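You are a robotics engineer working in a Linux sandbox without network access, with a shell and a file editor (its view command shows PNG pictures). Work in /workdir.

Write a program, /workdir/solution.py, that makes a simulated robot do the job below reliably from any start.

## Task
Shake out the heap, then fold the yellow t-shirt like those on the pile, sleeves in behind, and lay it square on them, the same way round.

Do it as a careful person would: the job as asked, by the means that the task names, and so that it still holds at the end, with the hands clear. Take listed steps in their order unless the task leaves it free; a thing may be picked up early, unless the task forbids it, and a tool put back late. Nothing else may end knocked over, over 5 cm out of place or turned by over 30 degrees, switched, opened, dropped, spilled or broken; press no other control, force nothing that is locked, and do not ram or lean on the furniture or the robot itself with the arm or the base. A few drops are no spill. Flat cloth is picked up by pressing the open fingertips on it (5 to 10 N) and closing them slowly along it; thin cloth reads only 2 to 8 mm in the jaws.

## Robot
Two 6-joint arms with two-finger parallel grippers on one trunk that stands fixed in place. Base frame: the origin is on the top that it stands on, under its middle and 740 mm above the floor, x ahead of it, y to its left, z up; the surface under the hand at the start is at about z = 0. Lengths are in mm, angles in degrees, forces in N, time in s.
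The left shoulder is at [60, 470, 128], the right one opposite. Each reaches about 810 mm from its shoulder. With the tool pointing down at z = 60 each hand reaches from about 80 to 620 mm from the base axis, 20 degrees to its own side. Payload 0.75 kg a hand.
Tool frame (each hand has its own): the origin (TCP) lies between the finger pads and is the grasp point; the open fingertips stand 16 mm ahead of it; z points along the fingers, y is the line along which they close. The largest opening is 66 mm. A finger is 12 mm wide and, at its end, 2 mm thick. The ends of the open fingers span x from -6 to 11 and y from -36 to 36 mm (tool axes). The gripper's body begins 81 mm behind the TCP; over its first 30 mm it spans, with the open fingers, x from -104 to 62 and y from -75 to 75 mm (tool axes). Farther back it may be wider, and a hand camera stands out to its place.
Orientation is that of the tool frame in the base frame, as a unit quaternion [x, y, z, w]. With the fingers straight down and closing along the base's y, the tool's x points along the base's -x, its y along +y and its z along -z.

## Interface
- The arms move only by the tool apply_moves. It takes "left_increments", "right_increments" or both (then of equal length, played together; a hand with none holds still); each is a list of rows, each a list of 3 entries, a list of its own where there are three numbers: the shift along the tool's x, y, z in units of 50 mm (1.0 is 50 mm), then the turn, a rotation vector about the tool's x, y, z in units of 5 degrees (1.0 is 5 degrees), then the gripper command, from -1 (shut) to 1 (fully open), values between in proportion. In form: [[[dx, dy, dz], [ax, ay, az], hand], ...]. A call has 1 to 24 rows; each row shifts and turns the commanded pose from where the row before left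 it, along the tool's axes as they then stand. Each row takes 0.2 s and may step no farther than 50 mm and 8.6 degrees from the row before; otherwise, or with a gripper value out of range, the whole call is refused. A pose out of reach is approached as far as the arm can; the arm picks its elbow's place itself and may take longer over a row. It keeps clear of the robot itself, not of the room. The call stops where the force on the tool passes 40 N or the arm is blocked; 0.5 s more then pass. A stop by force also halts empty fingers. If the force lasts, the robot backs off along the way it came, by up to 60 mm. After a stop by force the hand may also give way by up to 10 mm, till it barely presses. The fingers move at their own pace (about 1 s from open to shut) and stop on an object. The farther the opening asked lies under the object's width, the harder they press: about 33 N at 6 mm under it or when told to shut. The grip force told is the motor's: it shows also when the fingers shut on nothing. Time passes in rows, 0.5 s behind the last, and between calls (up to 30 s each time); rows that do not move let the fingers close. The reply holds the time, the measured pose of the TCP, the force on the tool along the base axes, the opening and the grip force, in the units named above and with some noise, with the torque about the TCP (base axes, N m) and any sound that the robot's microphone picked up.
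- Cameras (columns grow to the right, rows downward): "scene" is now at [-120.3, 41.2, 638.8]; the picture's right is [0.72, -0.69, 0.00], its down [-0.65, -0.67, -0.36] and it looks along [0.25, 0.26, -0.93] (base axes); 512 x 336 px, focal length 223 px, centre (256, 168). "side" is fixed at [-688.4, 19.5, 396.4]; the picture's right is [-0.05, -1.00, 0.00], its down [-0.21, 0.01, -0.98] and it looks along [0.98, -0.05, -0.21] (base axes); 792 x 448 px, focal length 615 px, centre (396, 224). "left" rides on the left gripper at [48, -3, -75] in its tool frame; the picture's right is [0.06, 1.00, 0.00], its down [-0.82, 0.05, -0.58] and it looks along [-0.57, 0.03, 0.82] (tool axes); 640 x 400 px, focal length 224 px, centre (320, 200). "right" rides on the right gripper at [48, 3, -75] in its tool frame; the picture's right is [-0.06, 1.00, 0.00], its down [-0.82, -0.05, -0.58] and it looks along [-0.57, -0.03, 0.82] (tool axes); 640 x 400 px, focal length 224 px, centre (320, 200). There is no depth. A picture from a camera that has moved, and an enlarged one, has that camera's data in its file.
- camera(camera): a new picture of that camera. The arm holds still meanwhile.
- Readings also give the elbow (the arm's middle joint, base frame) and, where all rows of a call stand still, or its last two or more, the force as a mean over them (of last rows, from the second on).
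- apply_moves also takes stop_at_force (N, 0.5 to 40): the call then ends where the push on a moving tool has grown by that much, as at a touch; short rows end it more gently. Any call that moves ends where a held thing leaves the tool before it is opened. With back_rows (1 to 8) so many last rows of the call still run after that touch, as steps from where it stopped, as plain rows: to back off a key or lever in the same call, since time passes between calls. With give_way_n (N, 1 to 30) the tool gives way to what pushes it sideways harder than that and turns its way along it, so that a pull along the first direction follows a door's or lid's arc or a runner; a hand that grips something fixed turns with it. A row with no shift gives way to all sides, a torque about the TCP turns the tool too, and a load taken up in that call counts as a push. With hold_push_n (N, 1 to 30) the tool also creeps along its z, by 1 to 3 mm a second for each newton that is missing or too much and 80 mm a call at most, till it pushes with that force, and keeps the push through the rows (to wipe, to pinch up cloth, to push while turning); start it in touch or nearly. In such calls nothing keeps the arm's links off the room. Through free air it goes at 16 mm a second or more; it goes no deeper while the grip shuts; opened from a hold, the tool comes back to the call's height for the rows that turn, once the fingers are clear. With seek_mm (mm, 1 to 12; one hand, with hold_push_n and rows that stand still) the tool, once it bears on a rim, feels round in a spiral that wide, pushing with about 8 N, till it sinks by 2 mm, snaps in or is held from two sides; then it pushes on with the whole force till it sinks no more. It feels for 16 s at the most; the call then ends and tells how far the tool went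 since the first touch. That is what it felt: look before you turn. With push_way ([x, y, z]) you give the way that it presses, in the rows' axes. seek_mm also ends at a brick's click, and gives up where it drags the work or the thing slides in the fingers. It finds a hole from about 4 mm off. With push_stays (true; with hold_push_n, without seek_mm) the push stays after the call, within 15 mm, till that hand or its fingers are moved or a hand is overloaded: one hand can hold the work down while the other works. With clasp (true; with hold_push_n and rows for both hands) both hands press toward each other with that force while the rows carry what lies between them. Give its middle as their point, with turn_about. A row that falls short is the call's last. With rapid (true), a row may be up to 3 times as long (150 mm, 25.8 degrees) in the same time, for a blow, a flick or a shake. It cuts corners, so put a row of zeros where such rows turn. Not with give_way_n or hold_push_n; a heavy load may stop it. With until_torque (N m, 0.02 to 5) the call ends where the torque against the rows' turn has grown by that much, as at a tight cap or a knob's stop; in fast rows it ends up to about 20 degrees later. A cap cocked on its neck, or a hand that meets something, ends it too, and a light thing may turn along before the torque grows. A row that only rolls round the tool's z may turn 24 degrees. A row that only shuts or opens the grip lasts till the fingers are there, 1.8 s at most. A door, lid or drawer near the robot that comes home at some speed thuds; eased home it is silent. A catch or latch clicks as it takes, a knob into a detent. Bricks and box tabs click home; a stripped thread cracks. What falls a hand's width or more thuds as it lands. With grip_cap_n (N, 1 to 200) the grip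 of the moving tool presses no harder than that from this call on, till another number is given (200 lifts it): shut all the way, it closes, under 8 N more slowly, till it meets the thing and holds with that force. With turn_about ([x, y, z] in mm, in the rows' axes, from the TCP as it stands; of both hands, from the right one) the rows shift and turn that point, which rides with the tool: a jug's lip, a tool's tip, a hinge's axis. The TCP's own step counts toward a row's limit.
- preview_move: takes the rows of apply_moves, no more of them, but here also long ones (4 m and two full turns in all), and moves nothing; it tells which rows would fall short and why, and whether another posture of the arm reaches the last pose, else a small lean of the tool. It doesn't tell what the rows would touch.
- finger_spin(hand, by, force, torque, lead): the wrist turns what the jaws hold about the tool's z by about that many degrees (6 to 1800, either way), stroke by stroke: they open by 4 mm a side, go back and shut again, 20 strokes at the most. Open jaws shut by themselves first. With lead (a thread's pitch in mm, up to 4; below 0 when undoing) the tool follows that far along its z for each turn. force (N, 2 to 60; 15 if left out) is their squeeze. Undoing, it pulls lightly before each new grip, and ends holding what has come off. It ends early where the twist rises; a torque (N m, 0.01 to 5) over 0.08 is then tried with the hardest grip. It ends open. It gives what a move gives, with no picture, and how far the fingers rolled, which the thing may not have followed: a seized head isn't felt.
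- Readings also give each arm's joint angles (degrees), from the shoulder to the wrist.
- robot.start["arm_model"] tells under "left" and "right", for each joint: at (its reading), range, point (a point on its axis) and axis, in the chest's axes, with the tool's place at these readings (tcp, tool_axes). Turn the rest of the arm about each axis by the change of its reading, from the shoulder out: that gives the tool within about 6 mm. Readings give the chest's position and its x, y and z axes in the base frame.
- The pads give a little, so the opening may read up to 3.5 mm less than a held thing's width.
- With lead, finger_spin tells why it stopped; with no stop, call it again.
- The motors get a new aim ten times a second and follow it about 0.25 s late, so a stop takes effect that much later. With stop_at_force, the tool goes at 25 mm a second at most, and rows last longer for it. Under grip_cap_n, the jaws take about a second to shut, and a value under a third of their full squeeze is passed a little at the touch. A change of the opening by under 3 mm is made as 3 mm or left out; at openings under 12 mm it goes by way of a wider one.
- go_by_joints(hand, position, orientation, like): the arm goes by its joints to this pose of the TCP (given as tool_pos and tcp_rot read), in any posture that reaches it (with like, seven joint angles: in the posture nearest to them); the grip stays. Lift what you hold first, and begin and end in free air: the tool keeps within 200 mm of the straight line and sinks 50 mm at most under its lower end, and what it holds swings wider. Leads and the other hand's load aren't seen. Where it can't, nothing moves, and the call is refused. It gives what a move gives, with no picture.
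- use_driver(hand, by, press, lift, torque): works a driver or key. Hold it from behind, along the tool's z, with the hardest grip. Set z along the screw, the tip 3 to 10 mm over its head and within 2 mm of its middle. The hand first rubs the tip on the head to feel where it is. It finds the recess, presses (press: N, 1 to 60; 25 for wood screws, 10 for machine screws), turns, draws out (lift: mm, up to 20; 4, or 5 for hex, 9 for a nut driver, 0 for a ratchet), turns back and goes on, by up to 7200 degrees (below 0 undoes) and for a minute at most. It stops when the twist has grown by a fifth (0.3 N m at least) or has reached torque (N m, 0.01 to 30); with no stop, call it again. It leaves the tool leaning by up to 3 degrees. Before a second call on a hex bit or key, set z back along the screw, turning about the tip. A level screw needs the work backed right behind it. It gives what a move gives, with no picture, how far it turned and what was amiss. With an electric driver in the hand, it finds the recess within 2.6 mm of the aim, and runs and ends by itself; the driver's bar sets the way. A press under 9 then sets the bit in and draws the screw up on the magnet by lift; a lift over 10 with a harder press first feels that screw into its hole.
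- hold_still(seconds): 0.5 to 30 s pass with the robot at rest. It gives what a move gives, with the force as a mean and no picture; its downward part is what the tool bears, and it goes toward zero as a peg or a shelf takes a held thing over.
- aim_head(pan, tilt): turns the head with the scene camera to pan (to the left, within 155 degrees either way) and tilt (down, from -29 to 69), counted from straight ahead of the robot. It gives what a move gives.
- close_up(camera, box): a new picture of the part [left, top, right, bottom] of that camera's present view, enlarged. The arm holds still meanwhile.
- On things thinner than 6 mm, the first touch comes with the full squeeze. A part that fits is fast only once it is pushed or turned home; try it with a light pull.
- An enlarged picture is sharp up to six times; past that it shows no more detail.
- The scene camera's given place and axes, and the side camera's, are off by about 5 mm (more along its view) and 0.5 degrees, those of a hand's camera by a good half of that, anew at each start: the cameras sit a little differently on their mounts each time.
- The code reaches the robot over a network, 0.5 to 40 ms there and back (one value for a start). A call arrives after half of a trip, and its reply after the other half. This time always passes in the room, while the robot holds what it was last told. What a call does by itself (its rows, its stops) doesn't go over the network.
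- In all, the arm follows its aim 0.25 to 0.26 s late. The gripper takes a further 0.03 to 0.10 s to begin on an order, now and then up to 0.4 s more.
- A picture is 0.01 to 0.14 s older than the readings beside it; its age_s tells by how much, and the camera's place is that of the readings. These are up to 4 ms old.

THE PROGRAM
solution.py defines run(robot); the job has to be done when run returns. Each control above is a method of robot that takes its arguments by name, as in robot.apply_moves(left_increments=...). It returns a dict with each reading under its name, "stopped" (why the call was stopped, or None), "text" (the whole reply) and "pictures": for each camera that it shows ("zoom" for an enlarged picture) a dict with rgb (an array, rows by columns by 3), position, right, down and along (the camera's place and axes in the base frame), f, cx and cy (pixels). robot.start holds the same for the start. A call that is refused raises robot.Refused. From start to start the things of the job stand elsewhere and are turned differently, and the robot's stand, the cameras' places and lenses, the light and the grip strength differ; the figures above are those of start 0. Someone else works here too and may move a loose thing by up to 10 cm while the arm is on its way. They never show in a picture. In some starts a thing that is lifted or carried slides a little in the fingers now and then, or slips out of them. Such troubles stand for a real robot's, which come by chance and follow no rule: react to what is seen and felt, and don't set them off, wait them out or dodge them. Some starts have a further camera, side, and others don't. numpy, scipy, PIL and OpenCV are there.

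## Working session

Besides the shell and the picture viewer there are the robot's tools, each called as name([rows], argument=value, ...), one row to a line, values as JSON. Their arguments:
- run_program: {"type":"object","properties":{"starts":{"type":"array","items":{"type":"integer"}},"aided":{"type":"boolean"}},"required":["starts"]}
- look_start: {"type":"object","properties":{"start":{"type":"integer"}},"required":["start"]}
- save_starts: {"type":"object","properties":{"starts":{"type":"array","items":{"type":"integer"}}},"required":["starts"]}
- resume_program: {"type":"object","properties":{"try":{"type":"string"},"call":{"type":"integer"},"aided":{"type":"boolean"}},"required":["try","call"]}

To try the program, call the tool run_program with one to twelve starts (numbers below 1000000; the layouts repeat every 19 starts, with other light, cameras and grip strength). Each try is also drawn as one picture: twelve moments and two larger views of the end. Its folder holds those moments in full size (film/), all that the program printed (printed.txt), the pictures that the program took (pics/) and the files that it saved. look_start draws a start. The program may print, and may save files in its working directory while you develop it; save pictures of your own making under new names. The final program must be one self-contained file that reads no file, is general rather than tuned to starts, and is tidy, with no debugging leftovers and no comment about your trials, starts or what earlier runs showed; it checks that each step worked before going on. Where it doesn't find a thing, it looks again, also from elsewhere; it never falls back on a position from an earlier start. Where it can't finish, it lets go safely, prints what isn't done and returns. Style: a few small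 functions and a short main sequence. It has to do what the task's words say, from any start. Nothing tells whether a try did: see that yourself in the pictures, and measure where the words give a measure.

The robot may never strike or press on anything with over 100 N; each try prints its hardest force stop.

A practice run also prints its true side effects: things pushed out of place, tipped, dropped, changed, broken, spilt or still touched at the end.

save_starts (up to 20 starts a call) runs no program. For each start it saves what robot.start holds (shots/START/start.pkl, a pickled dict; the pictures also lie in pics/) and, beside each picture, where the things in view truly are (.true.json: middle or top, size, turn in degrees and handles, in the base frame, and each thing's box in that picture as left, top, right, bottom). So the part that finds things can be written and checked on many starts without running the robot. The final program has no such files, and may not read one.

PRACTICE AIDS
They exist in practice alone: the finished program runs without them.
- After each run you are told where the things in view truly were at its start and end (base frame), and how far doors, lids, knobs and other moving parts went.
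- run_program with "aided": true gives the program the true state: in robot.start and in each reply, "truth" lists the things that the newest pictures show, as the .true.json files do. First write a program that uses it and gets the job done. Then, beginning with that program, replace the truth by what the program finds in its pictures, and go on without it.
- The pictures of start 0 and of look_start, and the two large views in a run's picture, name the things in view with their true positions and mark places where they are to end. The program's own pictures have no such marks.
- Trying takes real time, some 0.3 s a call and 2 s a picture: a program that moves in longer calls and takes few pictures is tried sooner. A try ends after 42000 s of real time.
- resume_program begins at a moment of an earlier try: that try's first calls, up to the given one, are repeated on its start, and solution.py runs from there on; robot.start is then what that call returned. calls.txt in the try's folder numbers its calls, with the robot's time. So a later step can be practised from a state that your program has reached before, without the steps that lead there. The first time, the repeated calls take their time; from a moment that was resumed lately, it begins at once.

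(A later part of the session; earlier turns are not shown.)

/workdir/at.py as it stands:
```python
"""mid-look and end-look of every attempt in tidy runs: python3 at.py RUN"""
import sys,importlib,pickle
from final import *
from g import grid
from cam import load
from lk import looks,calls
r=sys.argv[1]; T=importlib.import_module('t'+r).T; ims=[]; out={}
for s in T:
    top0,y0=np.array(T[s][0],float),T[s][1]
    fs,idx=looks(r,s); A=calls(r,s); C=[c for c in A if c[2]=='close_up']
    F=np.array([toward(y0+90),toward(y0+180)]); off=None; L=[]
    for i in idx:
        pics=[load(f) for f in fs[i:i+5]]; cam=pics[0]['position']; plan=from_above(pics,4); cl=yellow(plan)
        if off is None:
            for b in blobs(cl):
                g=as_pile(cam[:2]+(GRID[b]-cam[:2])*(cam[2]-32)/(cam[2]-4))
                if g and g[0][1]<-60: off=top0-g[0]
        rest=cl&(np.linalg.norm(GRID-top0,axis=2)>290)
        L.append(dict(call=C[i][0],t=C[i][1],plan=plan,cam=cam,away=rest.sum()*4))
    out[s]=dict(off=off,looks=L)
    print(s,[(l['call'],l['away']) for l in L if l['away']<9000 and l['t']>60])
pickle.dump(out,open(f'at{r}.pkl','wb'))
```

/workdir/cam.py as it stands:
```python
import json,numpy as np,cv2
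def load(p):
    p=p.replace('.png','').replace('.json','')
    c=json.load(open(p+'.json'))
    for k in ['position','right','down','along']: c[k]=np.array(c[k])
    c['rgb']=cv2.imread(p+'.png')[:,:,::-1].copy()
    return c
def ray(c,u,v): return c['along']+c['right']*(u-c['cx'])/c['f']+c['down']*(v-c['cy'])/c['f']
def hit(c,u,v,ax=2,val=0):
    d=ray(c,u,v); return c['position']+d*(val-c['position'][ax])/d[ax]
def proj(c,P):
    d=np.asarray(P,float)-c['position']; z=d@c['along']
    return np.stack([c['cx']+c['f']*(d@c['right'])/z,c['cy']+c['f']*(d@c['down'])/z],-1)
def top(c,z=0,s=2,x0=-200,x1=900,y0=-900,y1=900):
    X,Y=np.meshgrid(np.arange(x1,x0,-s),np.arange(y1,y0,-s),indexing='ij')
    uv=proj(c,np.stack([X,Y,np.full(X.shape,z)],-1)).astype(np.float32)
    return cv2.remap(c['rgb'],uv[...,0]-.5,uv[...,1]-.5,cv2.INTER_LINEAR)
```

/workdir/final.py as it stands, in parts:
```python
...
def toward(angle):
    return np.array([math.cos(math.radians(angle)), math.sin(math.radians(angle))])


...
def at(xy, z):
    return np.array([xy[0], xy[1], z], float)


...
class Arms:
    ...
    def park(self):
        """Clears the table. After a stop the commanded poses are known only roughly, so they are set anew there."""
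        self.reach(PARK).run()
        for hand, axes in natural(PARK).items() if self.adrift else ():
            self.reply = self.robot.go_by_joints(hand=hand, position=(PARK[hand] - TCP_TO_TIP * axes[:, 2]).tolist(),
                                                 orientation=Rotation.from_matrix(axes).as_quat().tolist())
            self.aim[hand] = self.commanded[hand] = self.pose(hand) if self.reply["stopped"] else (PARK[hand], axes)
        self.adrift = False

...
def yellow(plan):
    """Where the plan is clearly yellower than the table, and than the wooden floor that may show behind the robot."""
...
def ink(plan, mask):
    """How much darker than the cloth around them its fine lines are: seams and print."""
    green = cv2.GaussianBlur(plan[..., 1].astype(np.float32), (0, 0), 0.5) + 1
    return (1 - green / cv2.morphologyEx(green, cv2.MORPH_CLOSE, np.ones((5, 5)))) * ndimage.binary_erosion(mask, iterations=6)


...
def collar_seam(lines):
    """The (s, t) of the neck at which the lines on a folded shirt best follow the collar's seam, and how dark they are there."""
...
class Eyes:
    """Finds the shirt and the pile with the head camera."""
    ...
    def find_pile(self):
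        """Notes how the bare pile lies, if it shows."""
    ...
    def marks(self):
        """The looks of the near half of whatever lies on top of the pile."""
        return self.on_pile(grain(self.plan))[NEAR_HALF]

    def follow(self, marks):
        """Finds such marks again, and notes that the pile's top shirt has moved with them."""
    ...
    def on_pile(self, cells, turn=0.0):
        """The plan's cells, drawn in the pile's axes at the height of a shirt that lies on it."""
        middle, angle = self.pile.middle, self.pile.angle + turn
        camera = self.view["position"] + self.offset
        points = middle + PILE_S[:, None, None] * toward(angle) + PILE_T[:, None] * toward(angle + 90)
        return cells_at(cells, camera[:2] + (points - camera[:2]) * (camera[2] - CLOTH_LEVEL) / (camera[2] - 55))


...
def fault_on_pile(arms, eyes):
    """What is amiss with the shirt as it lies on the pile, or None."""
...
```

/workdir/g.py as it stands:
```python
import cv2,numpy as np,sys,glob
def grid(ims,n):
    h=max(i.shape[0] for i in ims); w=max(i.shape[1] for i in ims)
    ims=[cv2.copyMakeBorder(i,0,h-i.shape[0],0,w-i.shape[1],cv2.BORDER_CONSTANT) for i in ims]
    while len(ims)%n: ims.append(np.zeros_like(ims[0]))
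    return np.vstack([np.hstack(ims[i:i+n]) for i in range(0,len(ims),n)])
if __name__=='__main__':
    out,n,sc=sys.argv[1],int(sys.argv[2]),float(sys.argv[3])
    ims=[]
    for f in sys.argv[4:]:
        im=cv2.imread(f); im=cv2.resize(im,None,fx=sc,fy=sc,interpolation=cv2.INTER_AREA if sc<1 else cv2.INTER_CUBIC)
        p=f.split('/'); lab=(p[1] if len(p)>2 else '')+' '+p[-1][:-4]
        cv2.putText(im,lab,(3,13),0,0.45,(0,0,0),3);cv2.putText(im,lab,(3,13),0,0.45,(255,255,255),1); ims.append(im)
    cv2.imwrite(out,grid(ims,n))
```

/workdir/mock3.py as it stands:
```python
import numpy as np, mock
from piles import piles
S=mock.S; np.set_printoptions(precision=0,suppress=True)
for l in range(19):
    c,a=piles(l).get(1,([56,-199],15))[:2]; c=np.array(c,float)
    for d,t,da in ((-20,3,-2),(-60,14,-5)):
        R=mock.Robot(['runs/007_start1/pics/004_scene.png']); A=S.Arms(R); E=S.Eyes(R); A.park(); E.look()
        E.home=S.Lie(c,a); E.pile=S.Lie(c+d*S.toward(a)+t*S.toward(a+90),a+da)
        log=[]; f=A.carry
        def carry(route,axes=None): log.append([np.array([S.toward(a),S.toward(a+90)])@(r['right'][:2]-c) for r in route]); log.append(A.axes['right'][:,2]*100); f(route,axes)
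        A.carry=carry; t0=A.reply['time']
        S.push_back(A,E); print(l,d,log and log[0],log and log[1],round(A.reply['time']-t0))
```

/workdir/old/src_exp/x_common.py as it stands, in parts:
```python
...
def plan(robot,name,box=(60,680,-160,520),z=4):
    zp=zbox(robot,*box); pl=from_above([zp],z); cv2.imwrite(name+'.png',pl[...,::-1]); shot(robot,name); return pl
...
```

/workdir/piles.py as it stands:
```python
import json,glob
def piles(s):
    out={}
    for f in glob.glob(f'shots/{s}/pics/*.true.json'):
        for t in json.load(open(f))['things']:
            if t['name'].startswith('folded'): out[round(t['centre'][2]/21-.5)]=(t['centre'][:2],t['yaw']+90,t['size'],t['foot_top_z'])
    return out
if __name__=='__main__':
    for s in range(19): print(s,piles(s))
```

```bash
cd /workdir; ls runs | wc -l; df -h /workdir | tail -1; sed -i "s#runs/007_start1/pics/004_scene.png#runs/051_start300/pics/002_scene.png#" mock.py mock3.py; python3 mock3.py 2>&1 | sed 's/array//g'
```

```text
258
/dev/vda        252G  7.5G   74G  10% /
0 -20 [([-188.,    8.]), ([-153.,    8.]), ([-133.,    0.])] [  -0.    0. -100.] 14
0 -60 [([-227.,   26.]), ([-192.,   26.]), ([-133.,   -0.])] [  -0.    0. -100.] 15
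1 -20 [([-188.,    8.]), ([-153.,    8.]), ([-133.,   -0.])] [  -0.   -0. -100.] 15
1 -60 [([-227.,   26.]), ([-192.,   26.]), ([-133.,   -0.])] [  -0.   -0. -100.] 16
2 -20 [([-188.,    8.]), ([-153.,    8.]), ([-133.,    0.])] [  -0.    0. -100.] 13
2 -60 [([-227.,   26.]), ([-192.,   26.]), ([-133.,    0.])] [  -0.    0. -100.] 13
3 -20 [([-188.,    8.]), ([-153.,    8.]), ([-133.,   -0.])] [  -0.    0. -100.] 13
3 -60 [([-227.,   26.]), ([-192.,   26.]), ([-133.,    0.])] [  -0.    0. -100.] 13
4 -20 [([-188.,    8.]), ([-153.,    8.]), ([-133.,    0.])] [  -0.    0. -100.] 12
4 -60 [([-227.,   26.]), ([-192.,   26.]), ([-133.,    0.])] [  -0.    0. -100.] 13
5 -20 [([-188.,    8.]), ([-153.,    8.]), ([-133.,   -0.])] [  -0.   -0. -100.] 15
5 -60 [([-227.,   26.]), ([-192.,   26.]), ([-133.,   -0.])] [  -0.   -0. -100.] 15
6 -20 [([-188.,    8.]), ([-153.,    8.]), ([-133.,   -0.])] [  -0.    0. -100.] 13
6 -60 [([-227.,   26.]), ([-192.,   26.]), ([-133.,    0.])] [  -0.    0. -100.] 14
7 -20 [([-188.,    8.]), ([-153.,    8.]), ([-133.,   -0.])] [  -0.    0. -100.] 12
7 -60 [([-227.,   26.]), ([-192.,   26.]), ([-133.,   -0.])] [ 16.  -8. -98.] 13
8 -20 [([-188.,    8.]), ([-153.,    8.]), ([-133.,    0.])] [  -0.   -0. -100.] 15
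8 -60 [([-227.,   26.]), ([-192.,   26.]), ([-133.,    0.])] [  -0.   -0. -100.] 16
9 -20 [([-188.,    8.]), ([-153.,    8.]), ([-133.,    0.])] [  -0.    0. -100.] 14
9 -60 [([-227.,   26.]), ([-192.,   26.]), ([-133.,   -0.])] [  -0.    0. -100.] 15
10 -20 [([-188.,    8.]), ([-153.,    8.]), ([-133.,   -0.])] [  -0.   -0. -100.] 14
10 -60 [([-227.,   26.]), ([-192.,   26.]), ([-133.,   -0.])] [  -0.   -0. -100.] 15
11 -20 [([-188.,    8.]), ([-153.,    8.]), ([-133.,    0.])] [  -0.   -0. -100.] 15
11 -60 [([-227.,   26.]), ([-192.,   26.]), ([-133.,    0.])] [  -0.   -0. -100.] 16
12 -20 [([-188.,    8.]), ([-153.,    8.]), ([-133.,   -0.])] [  -0.   -0. -100.] 15
12 -60 [([-227.,   26.]), ([-192.,   26.]), ([-133.,   -0.])] [  -0.   -0. -100.] 16
13 -20 [([-188.,    8.]), ([-153.,    8.]), ([-133.,   -0.])] [  -0.    0. -100.] 14
13 -60 [([-227.,   26.]), ([-192.,   26.]), ([-133.,   -0.])] [  -0.    0. -100.] 14
14 -20 [([-188.,    8.]), ([-153.,    8.]), ([-133.,   -0.])] [  -0.    0. -100.] 14
14 -60 [([-227.,   26.]), ([-192.,   26.]), ([-133.,   -0.])] [  -0.    0. -100.] 15
15 -20 [([-188.,    8.]), ([-153.,    8.]), ([-133.,   -0.])] [  -0.    0. -100.] 14
15 -60 [([-227.,   26.]), ([-192.,   26.]), ([-133.,   -0.])] [  -0.    0. -100.] 14
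16 -20 [([-188.,    8.]), ([-153.,    8.]), ([-133.,    0.])] [  -0.    0. -100.] 13
16 -60 [([-227.,   26.]), ([-192.,   26.]), ([-133.,    0.])] [  -0.    0. -100.] 14
17 -20 [([-188.,    8.]), ([-153.,    8.]), ([-133.,    0.])] [   0.    0. -100.] 9
17 -60 [([-227.,   26.]), ([-192.,   26.]), ([-133.,    0.])] [  -0.   -0. -100.] 16
18 -20 [([-188.,    8.]), ([-153.,    8.]), ([-133.,    0.])] [  -0.    0. -100.] 13
18 -60 [([-227.,   26.]), ([-192.,   26.]), ([-133.,    0.])] [  -0.    0. -100.] 14
```

```bash
cd /workdir; sh b.sh; cp final.py solution.py; cp -r src src_052; grep -c DBG solution.py; awk 'length>135' solution.py
```

```text
0
```

run_program(starts=[312,313,314,315,316,317,318,319,320,321,322,323])

```text
start 312: the program ran to its end; ended at 877 s after 582 calls; force stops 0; side effects: none; picture: runs/052_start312/film.png
truly, at the start (base frame, mm): yellow t-shirt middle [121.0, 148.0, 36.0], its own corners (two of the hem, then the upper outer ends) [[194.0, 144.0, 3.0], [109.0, 127.0, 20.0], [105.0, 249.0, 1.0], [175.0, 71.0, 1.0]], the middle of its top edge [29.0, 196.0, 3.0], 17% lying open; folded yellow t-shirt middle [179.0, -234.0, 31.0], turned -79.0 degrees; folded yellow t-shirt middle [190.0, -221.0, 10.0], turned -81.0 degrees
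truly, at the end (base frame, mm): yellow t-shirt middle [159.0, -246.0, 53.0], its own corners (two of the hem, then the upper outer ends) [[257.0, -170.0, 48.0], [276.0, -289.0, 50.0], [203.0, -181.0, 55.0], [210.0, -256.0, 46.0]], the middle of its top edge [285.0, -224.0, 43.0], 28% lying open; folded yellow t-shirt middle [179.0, -234.0, 31.0], turned -79.0 degrees; folded yellow t-shirt middle [190.0, -221.0, 10.0], turned -81.0 degrees
This attempt failed: the collar is not in the middle of the far edge.
This attempt failed: the shirt is larger than those on the pile.
The shirt lies folded on the pile.

start 313: the program ran to its end; ended at 177 s after 131 calls; force stops 0; side effects: none; picture: runs/052_start313/film.png
truly, at the start (base frame, mm): yellow t-shirt middle [121.0, 148.0, 36.0], its own corners (two of the hem, then the upper outer ends) [[194.0, 144.0, 3.0], [109.0, 127.0, 20.0], [105.0, 249.0, 1.0], [175.0, 71.0, 1.0]], the middle of its top edge [29.0, 196.0, 3.0], 17% lying open; folded yellow t-shirt middle [183.0, -229.0, 31.0], turned -95.0 degrees; folded yellow t-shirt middle [192.0, -230.0, 10.0], turned -97.0 degrees
truly, at the end (base frame, mm): yellow t-shirt middle [167.0, -227.0, 52.0], its own corners (two of the hem, then the upper outer ends) [[295.0, -162.0, 48.0], [272.0, -305.0, 49.0], [226.0, -183.0, 52.0], [205.0, -286.0, 51.0]], the middle of its top edge [291.0, -232.0, 43.0], 29% lying open; folded yellow t-shirt middle [183.0, -229.0, 31.0], turned -95.0 degrees; folded yellow t-shirt middle [192.0, -230.0, 10.0], turned -97.0 degrees
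The shirt lies folded on the pile.

start 314: the program ran to its end; ended at 333 s after 236 calls; force stops 0; side effects: none; picture: runs/052_start314/film.png
truly, at the start (base frame, mm): yellow t-shirt middle [121.0, 148.0, 36.0], its own corners (two of the hem, then the upper outer ends) [[194.0, 144.0, 3.0], [109.0, 127.0, 20.0], [105.0, 249.0, 1.0], [175.0, 71.0, 1.0]], the middle of its top edge [29.0, 196.0, 3.0], 17% lying open; folded yellow t-shirt middle [191.0, -227.0, 31.0], turned -89.0 degrees; folded yellow t-shirt middle [199.0, -222.0, 10.0], turned -91.0 degrees
truly, at the end (base frame, mm): yellow t-shirt middle [184.0, -233.0, 53.0], its own corners (two of the hem, then the upper outer ends) [[285.0, -169.0, 48.0], [295.0, -288.0, 47.0], [228.0, -181.0, 54.0], [240.0, -282.0, 51.0]], the middle of its top edge [311.0, -241.0, 39.0], 29% lying open; folded yellow t-shirt middle [188.0, -225.0, 31.0], turned -89.0 degrees; folded yellow t-shirt middle [199.0, -222.0, 10.0], turned -91.0 degrees
truly, parts that move: brown card box right side turns from 90 (shut) to 0 (open) degrees: 0 at the start, 0 to 0 on the way, 0 at the end; brown card box right front ear turns from 90 (shut) to 0 (open) degrees: -0 at the start, -0 to -0 on the way, -0 at the end; brown card box left side turns from 90 (shut) to 0 (open) degrees: 0 at the start, 0 to 0 on the way, 0 at the end; brown card box front wall turns from 90 (shut) to 0 (open) degrees: -0 at the start, -0 to -0 on the way, -0 at the end; brown card box wall top turns from 90 (shut) to 0 (open) degrees: -0 at the start, -0 to -0 on the way, -0 at the end; brown card box inner wall turns from 90 (shut) to 0 (open) degrees: 0 at the start, 0 to 0 on the way, 0 at the end
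This attempt failed: the shirt is larger than those on the pile.
The shirt lies folded on the pile.

start 315: the program ran to its end; ended at 251 s after 175 calls; force stops 0; side effects: none; picture: runs/052_start315/film.png
truly, at the start (base frame, mm): yellow t-shirt middle [71.0, 198.0, 36.0], its own corners (two of the hem, then the upper outer ends) [[144.0, 194.0, 3.0], [59.0, 177.0, 20.0], [55.0, 299.0, 1.0], [125.0, 121.0, 1.0]], the middle of its top edge [-21.0, 246.0, 3.0], 17% lying open
truly, at the end (base frame, mm): yellow t-shirt middle [41.0, -199.0, 53.0], its own corners (two of the hem, then the upper outer ends) [[136.0, -123.0, 50.0], [159.0, -223.0, 45.0], [87.0, -135.0, 60.0], [96.0, -230.0, 50.0]], the middle of its top edge [165.0, -162.0, 43.0], 29% lying open; folded yellow t-shirt middle [56.0, -199.0, 31.0], turned -75.0 degrees; folded yellow t-shirt middle [66.0, -186.0, 10.0], turned -78.0 degrees
The shirt lies folded on the pile.

start 316: the program ran to its end; ended at 467 s after 325 calls; force stops 0; side effects: none; picture: runs/052_start316/film.png
truly, at the start (base frame, mm): yellow t-shirt middle [121.0, 148.0, 36.0], its own corners (two of the hem, then the upper outer ends) [[194.0, 144.0, 3.0], [109.0, 127.0, 20.0], [105.0, 249.0, 1.0], [175.0, 71.0, 1.0]], the middle of its top edge [29.0, 196.0, 3.0], 17% lying open; folded yellow t-shirt middle [99.0, -213.0, 31.0], turned -74.0 degrees; folded yellow t-shirt middle [109.0, -200.0, 10.0], turned -76.0 degrees
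truly, at the end (base frame, mm): yellow t-shirt middle [89.0, -220.0, 54.0], its own corners (two of the hem, then the upper outer ends) [[160.0, -128.0, 55.0], [217.0, -259.0, 50.0], [129.0, -178.0, 58.0], [136.0, -201.0, 46.0]], the middle of its top edge [212.0, -185.0, 43.0], 30% lying open; folded yellow t-shirt middle [99.0, -213.0, 31.0], turned -74.0 degrees; folded yellow t-shirt middle [109.0, -200.0, 10.0], turned -76.0 degrees
This attempt failed: the shirt stands out beyond the pile's edges.
The shirt lies folded on the pile.

start 317: the program ran to its end; ended at 216 s after 156 calls; force stops 0; side effects: none; picture: runs/052_start317/film.png
truly, at the start (base frame, mm): yellow t-shirt middle [121.0, 148.0, 36.0], its own corners (two of the hem, then the upper outer ends) [[194.0, 144.0, 3.0], [109.0, 127.0, 20.0], [105.0, 249.0, 1.0], [175.0, 71.0, 1.0]], the middle of its top edge [29.0, 196.0, 3.0], 17% lying open; folded yellow t-shirt middle [78.0, -207.0, 31.0], turned -92.0 degrees
truly, at the end (base frame, mm): yellow t-shirt middle [77.0, -192.0, 54.0], its own corners (two of the hem, then the upper outer ends) [[196.0, -147.0, 51.0], [193.0, -276.0, 44.0], [118.0, -136.0, 55.0], [124.0, -206.0, 47.0]], the middle of its top edge [196.0, -174.0, 48.0], 28% lying open; folded yellow t-shirt middle [91.0, -202.0, 10.0], turned -94.0 degrees; folded yellow t-shirt middle [78.0, -189.0, 31.0], turned -91.0 degrees
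The shirt lies folded on the pile.

start 318: the program ran to its end; ended at 398 s after 286 calls; force stops 0; side effects: none; picture: runs/052_start318/film.png
truly, at the start (base frame, mm): yellow t-shirt middle [121.0, 148.0, 36.0], its own corners (two of the hem, then the upper outer ends) [[194.0, 144.0, 3.0], [109.0, 127.0, 20.0], [105.0, 249.0, 1.0], [175.0, 71.0, 1.0]], the middle of its top edge [29.0, 196.0, 3.0], 17% lying open; folded yellow t-shirt middle [208.0, -207.0, 31.0], turned -90.0 degrees; folded yellow t-shirt middle [217.0, -204.0, 10.0], turned -92.0 degrees
truly, at the end (base frame, mm): yellow t-shirt middle [185.0, -198.0, 53.0], its own corners (two of the hem, then the upper outer ends) [[286.0, -161.0, 51.0], [261.0, -267.0, 50.0], [241.0, -147.0, 55.0], [231.0, -237.0, 52.0]], the middle of its top edge [316.0, -204.0, 41.0], 29% lying open; folded yellow t-shirt middle [219.0, -204.0, 10.0], turned -92.0 degrees; folded yellow t-shirt middle [195.0, -189.0, 31.0], turned -90.0 degrees
This attempt failed: the shirt stands out beyond the pile's edges.
The shirt lies folded on the pile.

start 319: the program ran to its end; ended at 268 s after 203 calls; force stops 0; side effects: none; picture: runs/052_start319/film.png
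truly, at the start (base frame, mm): yellow t-shirt middle [121.0, 148.0, 36.0], its own corners (two of the hem, then the upper outer ends) [[194.0, 144.0, 3.0], [109.0, 127.0, 20.0], [105.0, 249.0, 1.0], [175.0, 71.0, 1.0]], the middle of its top edge [29.0, 196.0, 3.0], 17% lying open; folded yellow t-shirt middle [201.0, -215.0, 31.0], turned -91.0 degrees; folded yellow t-shirt middle [210.0, -213.0, 10.0], turned -94.0 degrees
truly, at the end (base frame, mm): yellow t-shirt middle [191.0, -219.0, 53.0], its own corners (two of the hem, then the upper outer ends) [[305.0, -147.0, 55.0], [304.0, -261.0, 47.0], [259.0, -196.0, 56.0], [235.0, -257.0, 51.0]], the middle of its top edge [308.0, -228.0, 44.0], 29% lying open; folded yellow t-shirt middle [201.0, -215.0, 31.0], turned -91.0 degrees; folded yellow t-shirt middle [210.0, -213.0, 10.0], turned -94.0 degrees
This attempt failed: the shirt stands out beyond the pile's edges.
The shirt lies folded on the pile.

start 320: the program ran to its end; ended at 143 s after 114 calls; force stops 0; side effects: none; picture: runs/052_start320/film.png
truly, at the start (base frame, mm): yellow t-shirt middle [121.0, 148.0, 36.0], its own corners (two of the hem, then the upper outer ends) [[194.0, 144.0, 3.0], [109.0, 127.0, 20.0], [105.0, 249.0, 1.0], [175.0, 71.0, 1.0]], the middle of its top edge [29.0, 196.0, 3.0], 17% lying open; folded yellow t-shirt middle [135.0, -215.0, 31.0], turned -97.0 degrees; folded yellow t-shirt middle [144.0, -218.0, 10.0], turned -99.0 degrees
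truly, at the end (base frame, mm): yellow t-shirt middle [133.0, -191.0, 56.0], its own corners (two of the hem, then the upper outer ends) [[232.0, -184.0, 49.0], [240.0, -213.0, 46.0], [175.0, -148.0, 59.0], [169.0, -214.0, 57.0]], the middle of its top edge [271.0, -184.0, 49.0], 28% lying open; folded yellow t-shirt middle [157.0, -220.0, 10.0], turned -99.0 degrees; folded yellow t-shirt middle [138.0, -198.0, 31.0], turned -89.0 degrees
The shirt lies folded on the pile.

start 321: the program ran to its end; ended at 232 s after 162 calls; force stops 0; side effects: none; picture: runs/052_start321/film.png
truly, at the start (base frame, mm): yellow t-shirt middle [129.0, 112.0, 36.0], its own corners (two of the hem, then the upper outer ends) [[56.0, 116.0, 3.0], [141.0, 133.0, 20.0], [145.0, 11.0, 1.0], [75.0, 189.0, 1.0]], the middle of its top edge [221.0, 64.0, 3.0], 17% lying open; folded yellow t-shirt middle [188.0, -246.0, 31.0], turned -62.0 degrees; folded yellow t-shirt middle [188.0, -244.0, 10.0], turned -62.0 degrees
truly, at the end (base frame, mm): yellow t-shirt middle [165.0, -237.0, 54.0], its own corners (two of the hem, then the upper outer ends) [[235.0, -136.0, 53.0], [297.0, -250.0, 46.0], [186.0, -168.0, 56.0], [219.0, -260.0, 52.0]], the middle of its top edge [267.0, -167.0, 49.0], 28% lying open; folded yellow t-shirt middle [174.0, -246.0, 31.0], turned -60.0 degrees; folded yellow t-shirt middle [188.0, -244.0, 10.0], turned -62.0 degrees
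The shirt lies folded on the pile.

start 322: the program ran to its end; ended at 125 s after 100 calls; force stops 0; side effects: none; picture: runs/052_start322/film.png
truly, at the start (base frame, mm): yellow t-shirt middle [121.0, 148.0, 36.0], its own corners (two of the hem, then the upper outer ends) [[194.0, 144.0, 3.0], [109.0, 127.0, 20.0], [105.0, 249.0, 1.0], [175.0, 71.0, 1.0]], the middle of its top edge [29.0, 196.0, 3.0], 17% lying open; folded yellow t-shirt middle [248.0, -218.0, 31.0], turned -100.0 degrees; folded yellow t-shirt middle [258.0, -222.0, 10.0], turned -103.0 degrees
truly, at the end (base frame, mm): yellow t-shirt middle [244.0, -225.0, 53.0], its own corners (two of the hem, then the upper outer ends) [[366.0, -187.0, 47.0], [340.0, -299.0, 44.0], [318.0, -200.0, 54.0], [284.0, -285.0, 50.0]], the middle of its top edge [372.0, -230.0, 44.0], 29% lying open; folded yellow t-shirt middle [248.0, -218.0, 31.0], turned -100.0 degrees; folded yellow t-shirt middle [258.0, -222.0, 10.0], turned -103.0 degrees
truly, parts that move: brown card box right side turns from 90 (shut) to 0 (open) degrees: 0 at the start, 0 to 0 on the way, 0 at the end; brown card box right front ear turns from 90 (shut) to 0 (open) degrees: -0 at the start, -0 to -0 on the way, -0 at the end; brown card box left side turns from 90 (shut) to 0 (open) degrees: 0 at the start, 0 to 0 on the way, 0 at the end; brown card box front wall turns from 90 (shut) to 0 (open) degrees: -0 at the start, -0 to -0 on the way, -0 at the end; brown card box wall top turns from 90 (shut) to 0 (open) degrees: -0 at the start, -0 to -0 on the way, -0 at the end; brown card box inner wall turns from 90 (shut) to 0 (open) degrees: 0 at the start, 0 to 0 on the way, 0 at the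 end
The shirt lies folded on the pile.

start 323: the program ran to its end; ended at 127 s after 101 calls; force stops 0; side effects: none; picture: runs/052_start323/film.png
truly, at the start (base frame, mm): yellow t-shirt middle [129.0, 162.0, 36.0], its own corners (two of the hem, then the upper outer ends) [[56.0, 166.0, 3.0], [141.0, 183.0, 20.0], [145.0, 61.0, 1.0], [75.0, 239.0, 1.0]], the middle of its top edge [221.0, 114.0, 3.0], 17% lying open; folded yellow t-shirt middle [76.0, -247.0, 31.0], turned -95.0 degrees; folded yellow t-shirt middle [85.0, -249.0, 10.0], turned -97.0 degrees
truly, at the end (base frame, mm): yellow t-shirt middle [72.0, -251.0, 53.0], its own corners (two of the hem, then the upper outer ends) [[172.0, -195.0, 48.0], [179.0, -318.0, 50.0], [122.0, -220.0, 52.0], [142.0, -299.0, 49.0]], the middle of its top edge [196.0, -253.0, 41.0], 30% lying open; folded yellow t-shirt middle [76.0, -247.0, 31.0], turned -95.0 degrees; folded yellow t-shirt middle [85.0, -249.0, 10.0], turned -97.0 degrees
The shirt lies folded on the pile.
```

```bash
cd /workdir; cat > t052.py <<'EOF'
T={312:((179,-234),-79,(179,-234),-79,(190,-221),-81,(159,-246),(257,-170),(276,-289),(285,-224)),
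313:((183,-229),-95,(183,-229),-95,(192,-230),-97,(167,-227),(295,-162),(272,-305),(291,-232)),
314:((191,-227),-89,(188,-225),-89,(199,-222),-91,(184,-233),(285,-169),(295,-288),(311,-241)),
315:((56,-199),-75,(56,-199),-75,(66,-186),-78,(41,-199),(136,-123),(159,-223),(165,-162)),
316:((99,-213),-74,(99,-213),-74,(109,-200),-76,(89,-220),(160,-128),(217,-259),(212,-185)),
317:((78,-207),-92,(78,-189),-91,(91,-202),-94,(77,-192),(196,-147),(193,-276),(196,-174)),
318:((208,-207),-90,(195,-189),-90,(219,-204),-92,(185,-198),(286,-161),(261,-267),(316,-204)),
319:((201,-215),-91,(201,-215),-91,(210,-213),-94,(191,-219),(305,-147),(304,-261),(308,-228)),
320:((135,-215),-97,(138,-198),-89,(157,-220),-99,(133,-191),(232,-184),(240,-213),(271,-184)),
321:((188,-246),-62,(174,-246),-60,(188,-244),-62,(165,-237),(235,-136),(297,-250),(267,-167)),
322:((248,-218),-100,(248,-218),-100,(258,-222),-103,(244,-225),(366,-187),(340,-299),(372,-230)),
323:((76,-247),-95,(76,-247),-95,(85,-249),-97,(72,-251),(172,-195),(179,-318),(196,-253))}
EOF
python3 jt.py 052
```

```text
312 off [-8.  9.] -1 top moved [0. 0.] 0.0 low [13. 11.] ctr [-22.  -8.] neck [-16. -10.] hem [89. 48.] [ 85. -72.]
313 off [-2. -3.] -1 top moved [0. 0.] 0.0 low [ 9. -0.] ctr [-16.   1.] neck [-14.   6.] hem [106.  77.] [ 95. -68.]
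314 off [-6. 11.] -1 top moved [-3.  2.] 0.0 low [11.  3.] ctr [-4. -8.] neck [  1. -18.] hem [98. 54.] [106. -65.]
315 off [-6. -2.] 0 top moved [0. 0.] 0.0 low [13. 10.] ctr [-14.   4.] neck [-7.  8.] hem [97. 53.] [ 93. -50.]
316 off [-3.  3.] -1 top moved [0. 0.] 0.0 low [13. 10.] ctr [-12.  -4.] neck [-6. -4.] hem [82. 65.] [101. -77.]
317 off [-5.  2.] -1 top moved [-0. 18.] 1.0 low [ 13. -13.] ctr [-1. -3.] neck [-4. 17.] hem [117.  44.] [117. -85.]
318 off [-2.  6.] -1 top moved [-13.  18.] 0.0 low [ 24. -15.] ctr [-10.  -9.] neck [ -1. -15.] hem [91. 28.] [ 66. -78.]
319 off [ 3. -3.] 0 top moved [0. 0.] 0.0 low [9. 2.] ctr [-10.  -4.] neck [-15. -11.] hem [103.  70.] [104. -44.]
320 off [-4. -1.] -1 top moved [ 3. 17.] 8.0 low [ 19. -22.] ctr [-5.  7.] neck [11. 12.] hem [94. 12.] [102. -17.]
321 off [2. 2.] 0 top moved [-12.   7.] 2.0 low [13. -5.] ctr [-3. 12.] neck [-2. 22.] hem [108.  65.] [105. -65.]
322 off [-2.  5.] -1 top moved [0. 0.] 0.0 low [11. -2.] ctr [-3. -8.] neck [ 2. 10.] hem [111.  51.] [105. -64.]
323 off [-2.  3.] -2 top moved [0. 0.] 0.0 low [ 9. -1.] ctr [-4. -4.] neck [-2.  4.] hem [91. 60.] [109. -62.]
```

View /workdir/v/a.png

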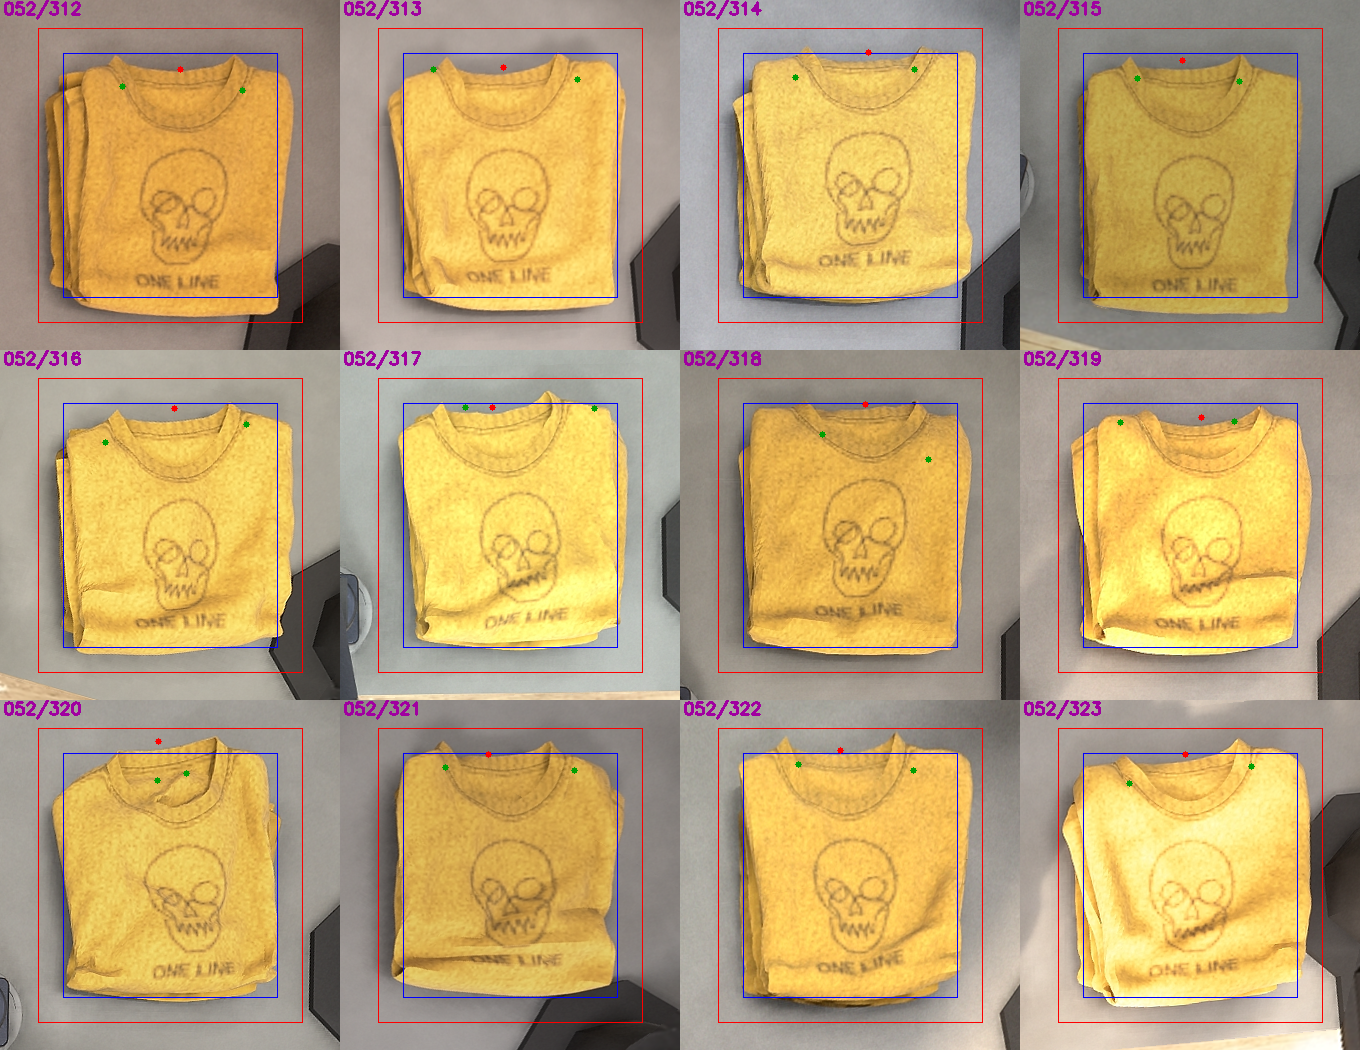

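```bash
cd /workdir; rm -f at051.pkl.bak; python3 at.py 052 | sed 's/np.int64//g' | cut -c1-200; cat > rp2.py <<'EOF'
"""replay of tracking on a tidy run, with pictures"""
import sys,pickle,importlib,time,types
from final import *
from g import grid
np.set_printoptions(precision=0,suppress=True,linewidth=200)
r=sys.argv[1]; D=pickle.load(open(f'at{r}.pkl','rb')); T=importlib.import_module('t'+r).T
Eyes.turn_to=lambda s,p:None
ims=[]; rej=[]
for s in D:
    L=D[s]['looks']; off=D[s]['off']; E=Eyes(None); E.view={'position':L[0]['cam']}; E.offset=at(off,0)
    def see(l):
        E.plan=ndimage.shift(l['plan'],(-off[0]/2,-off[1]/2,0),order=1); E.cloth=yellow(E.plan)
    def rel():
        F=np.array([toward(E.home.angle),toward(E.home.angle+90)]); return str(F@(E.pile.middle-E.home.middle))+'%.0f'%(E.pile.angle-E.home.angle)
    def pic(tag):
        p=E.pile; E.pile=E.home; im=np.dstack([E.on_pile(E.plan[...,c]) for c in (2,1,0)])[::-1,::-1][20:-10,30:-30].astype(np.uint8).copy(); E.pile=p
        F=np.array([toward(E.home.angle),toward(E.home.angle+90)]); px=lambda q:((np.array([180,200])-(F@(q-E.home.middle))[::-1])/2).astype(int)
        for q,c in ((E.home,(0,0,255)),(p,(255,0,0))):
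            cv2.polylines(im,[np.array([px(q.middle+u*122*toward(q.angle)+v*107*toward(q.angle+90)) for u,v in ((1,1),(1,-1),(-1,-1),(-1,1))])],True,c,1)
        cv2.putText(im,f'{s}#{k} {tag}',(3,14),0,.45,(160,0,160),1); return im
    k=0
    for n,l in enumerate(L):
        if l['away']<9000 and L[n-1]['away']>=9000 and l['t']>60:
            k+=1; see(L[n-1]); E.find_pile(); before=rel(); E.pile_play=45.; see(l); E.follow(E.pile_marks); mid=rel(); row=[pic('mid')]
            see(L[n+1]); row.append(pic('laid')); after=''
            if n+2<len(L) and L[n+2]['away']<9000 and L[n+2]['t']-L[n+1]['t']>5:
                m=E.marks(); see(L[n+2]); E.follow(m); after='pushed '+rel(); row.append(pic('pushed')); ims+=row
            E.miss[:]=0
            res=[fault_on_pile(types.SimpleNamespace(reply={'time':t}),E) for t in (0,2000)]
            if res[0]: rej.append(row[-1])
            neck,cl=collar_seam(E.on_pile(ink(E.plan,E.cloth)))
            print(s,k,'t',l['t'],'before',before,'mid',mid,after,'miss',neck-(122,-4),'%.3f'%cl,[x and x[:26] for x in res])
cv2.imwrite('v/a.png',grid(ims+rej,6))
EOF
python3 rp2.py 052
```

```text
312 [(188, (0)), (199, (0)), (204, (0)), (458, (0)), (470, (0)), (475, (0)), (566, (0)), (578, (0))]
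313 [(116, (0)), (127, (0))]
314 [(116, (0)), (127, (0)), (132, (0)), (221, (0)), (232, (0))]
315 [(159, (0)), (171, (0))]
316 [(84, (0)), (96, (0)), (101, (0)), (309, (0)), (321, (0))]
317 [(129, (0)), (140, (0)), (152, (0))]
318 [(145, (0)), (156, (0)), (168, (0)), (173, (0)), (259, (0)), (270, (0)), (282, (0))]
319 [(91, (0)), (102, (0)), (107, (0)), (188, (0)), (199, (0))]
320 [(87, (0)), (98, (0)), (110, (0))]
321 [(146, (0)), (158, (0))]
322 [(85, (0)), (96, (0))]
323 [(86, (0)), (97, (0))]
312 1 t 293.5 before [0. 0.]0 mid [0. 0.]0  miss [22  0] 0.025 ['the collar is not in the m', None]
312 2 t 713.1 before [0. 0.]0 mid [0. 0.]0  miss [-14  -6] 0.039 ['the shirt is larger than t', None]
312 3 t 866.8 before [0. 0.]0 mid [0. 0.]0  miss [-10  -8] 0.042 ['the shirt is larger than t', None]
313 1 t 166.9 before [0. 0.]0 mid [0. 0.]0  miss [-8 10] 0.034 [None, None]
314 1 t 171.5 before [0. 0.]0 mid [0. 0.]0  miss [0 6] 0.037 ['the shirt is larger than t', None]
314 2 t 323.4 before [0. 0.]0 mid [0. 0.]0  miss [ 6 -8] 0.036 [None, None]
315 1 t 240.6 before [0. 0.]0 mid [0. 0.]0  miss [-12   6] 0.039 [None, None]
316 1 t 113.2 before [0. 0.]0 mid [0. 0.]0  miss [-2  0] 0.041 ['the shirt stands out beyon', None]
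316 2 t 457.1 before [0. 0.]0 mid [0. 0.]0  miss [-8 -2] 0.041 [None, None]
317 1 t 192.0 before [0. 0.]0 mid [-16.   6.]0 pushed [ 8. 11.]3 miss [-10  18] 0.037 [None, None]
318 1 t 220.8 before [0. 0.]0 mid [-28.   5.]-3 pushed [6. 8.]7 miss [-14   8] 0.044 ['the shirt stands out beyon', None]
318 2 t 374.9 before [-15.  16.]-2 mid [-15.  18.]-1 pushed [-13.  18.]1 miss [ 12 -18] 0.029 [None, None]
319 1 t 124.7 before [0. 0.]0 mid [0. 0.]0  miss [-4  8] 0.031 ['the shirt stands out beyon', None]
319 2 t 258.0 before [0. 0.]0 mid [0. 0.]0  miss [ -2 -12] 0.040 [None, None]
320 1 t 118.1 before [0. 0.]0 mid [-59.  15.]-3 pushed [ 3. 16.]8 miss [ 6 20] 0.033 [None, None]
321 1 t 221.2 before [0. 0.]0 mid [-10.   6.]2  miss [ 4 12] 0.036 [None, None]
322 1 t 115.5 before [0. 0.]0 mid [0. 0.]0  miss [ 4 12] 0.037 [None, None]
323 1 t 117.3 before [0. 0.]0 mid [0. 0.]0  miss [4 4] 0.039 [None, None]
```

View /workdir/v/a.png

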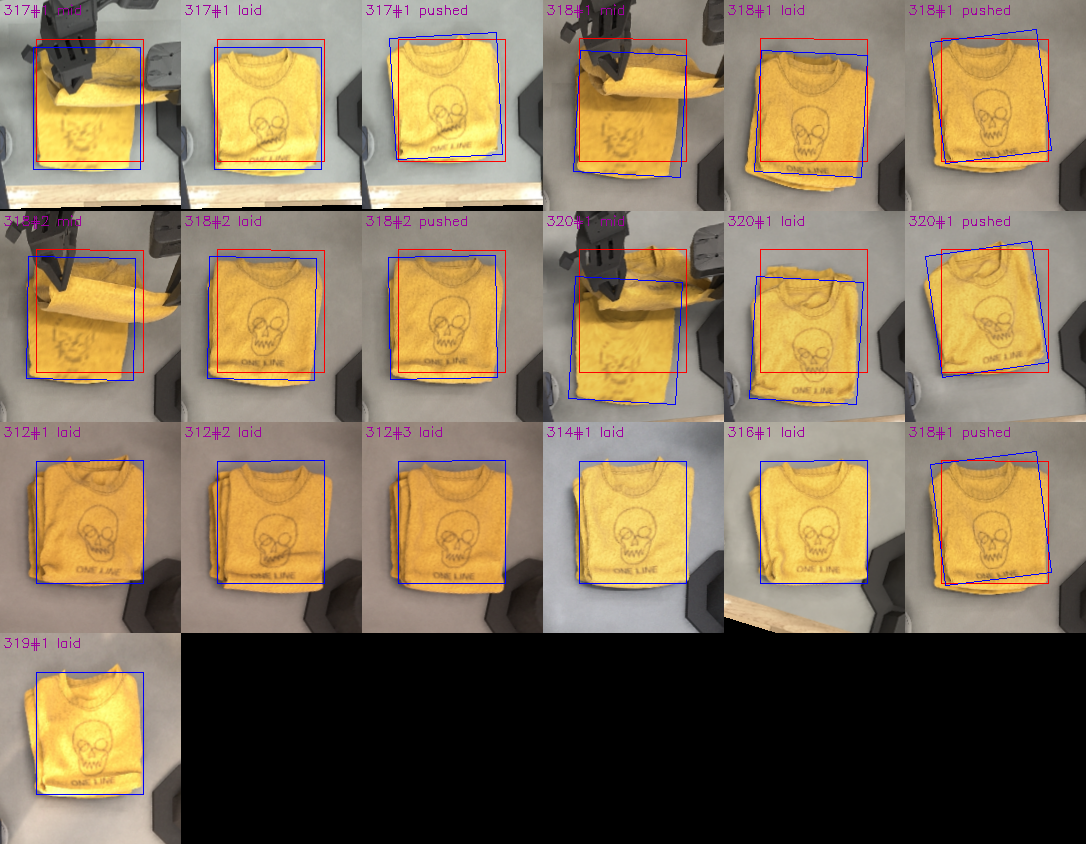

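```bash
cd /workdir; sed -n 84,114p runs/052_start320/calls.txt | tr '\n' ';'; ls runs/050_start229/x*scene.png | tr '\n' ' '; python3 - <<'EOF'
import pickle,numpy as np
from final import *
np.set_printoptions(precision=0,suppress=True)
D=pickle.load(open('runs/050_start229/data.pkl','rb'))
for o in D:
    if o['name'][0]=='x':
        c,a=o['pile']; m=(o['tips']['left']+o['tips']['right'])/2; t=[t for t in o['truth'] if t['name'].startswith('folded') and t['centre'][2]>20]
        print(o['name'],round((m[:2]-c)@toward(a)),round(m[2]),t and t[0]['centre'])
EOF
```

```text
84 116.5 s apply_moves;85 117.2 s apply_moves;86 118.1 s apply_moves;87 118.1 s close_up;88 118.2 s close_up;89 118.2 s close_up;90 118.2 s close_up;91 118.3 s close_up;92 119.2 s apply_moves;93 120.2 s apply_moves;94 120.9 s apply_moves;95 121.7 s apply_moves;96 122.4 s apply_moves;97 127.8 s apply_moves;98 127.8 s close_up;99 127.8 s close_up;100 127.9 s close_up;101 128.0 s close_up;102 128.0 s close_up;103 133.4 s apply_moves;104 134.2 s apply_moves;105 134.9 s apply_moves;106 135.7 s apply_moves;107 136.4 s apply_moves;108 141.8 s apply_moves;109 142.5 s apply_moves;110 142.6 s close_up;111 142.6 s close_up;112 142.7 s close_up;113 142.7 s close_up;114 142.8 s close_up;runs/050_start229/x01_scene.png runs/050_start229/x02_scene.png runs/050_start229/x03_scene.png runs/050_start229/x04_scene.png runs/050_start229/x05_scene.png runs/050_start229/x06_scene.png runs/050_start229/x07_scene.png runs/050_start229/x08_scene.png runs/050_start229/x09_scene.png runs/050_start229/x10_scene.png runs/050_start229/x11_scene.png runs/050_start229/x12_scene.png runs/050_start229/x13_scene.png runs/050_start229/x14_scene.png runs/050_start229/x15_scene.png runs/050_start229/x16_scene.png runs/050_start229/x17_scene.png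 runs/050_start229/x18_scene.png runs/050_start229/x19_scene.png runs/050_start229/x20_scene.png runs/050_start229/x21_scene.png runs/050_start229/x22_scene.png runs/050_start229/x23_scene.png runs/050_start229/x24_scene.png runs/050_start229/x25_scene.png runs/050_start229/x26_scene.png runs/050_start229/x27_scene.png runs/050_start229/x28_scene.png runs/050_start229/x29_scene.png runs/050_start229/x30_scene.png x01 361 6 [97.0, -203.0, 31.0]
x02 195 160 [97.0, -203.0, 31.0]
x03 170 159 [97.0, -203.0, 31.0]
x04 141 166 [97.0, -203.0, 31.0]
x05 121 170 [97.0, -203.0, 31.0]
x06 91 175 [97.0, -203.0, 31.0]
x07 61 181 [84.0, -211.0, 31.0]
x08 33 202 [82.0, -211.0, 31.0]
x09 5 190 [82.0, -211.0, 31.0]
x10 -25 172 [82.0, -211.0, 31.0]
x11 -50 139 [82.0, -211.0, 31.0]
x12 -73 120 [82.0, -211.0, 31.0]
x13 -95 98 [82.0, -211.0, 31.0]
x14 -104 89 [82.0, -211.0, 31.0]
x15 -112 70 [82.0, -211.0, 31.0]
x16 367 4 [90.0, -210.0, 31.0]
x17 195 161 [90.0, -210.0, 31.0]
x18 171 160 [90.0, -210.0, 31.0]
x19 142 167 [90.0, -210.0, 31.0]
x20 122 171 [90.0, -210.0, 31.0]
x21 89 167 [90.0, -210.0, 31.0]
x22 61 183 [90.0, -210.0, 31.0]
x23 35 202 [90.0, -210.0, 31.0]
x24 5 188 [90.0, -210.0, 31.0]
x25 -26 170 [90.0, -210.0, 31.0]
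x26 -48 139 [90.0, -210.0, 31.0]
x27 -68 117 [90.0, -210.0, 31.0]
x28 -89 99 [90.0, -210.0, 31.0]
x29 -98 90 [90.0, -210.0, 31.0]
x30 -106 73 [90.0, -210.0, 31.0]
```

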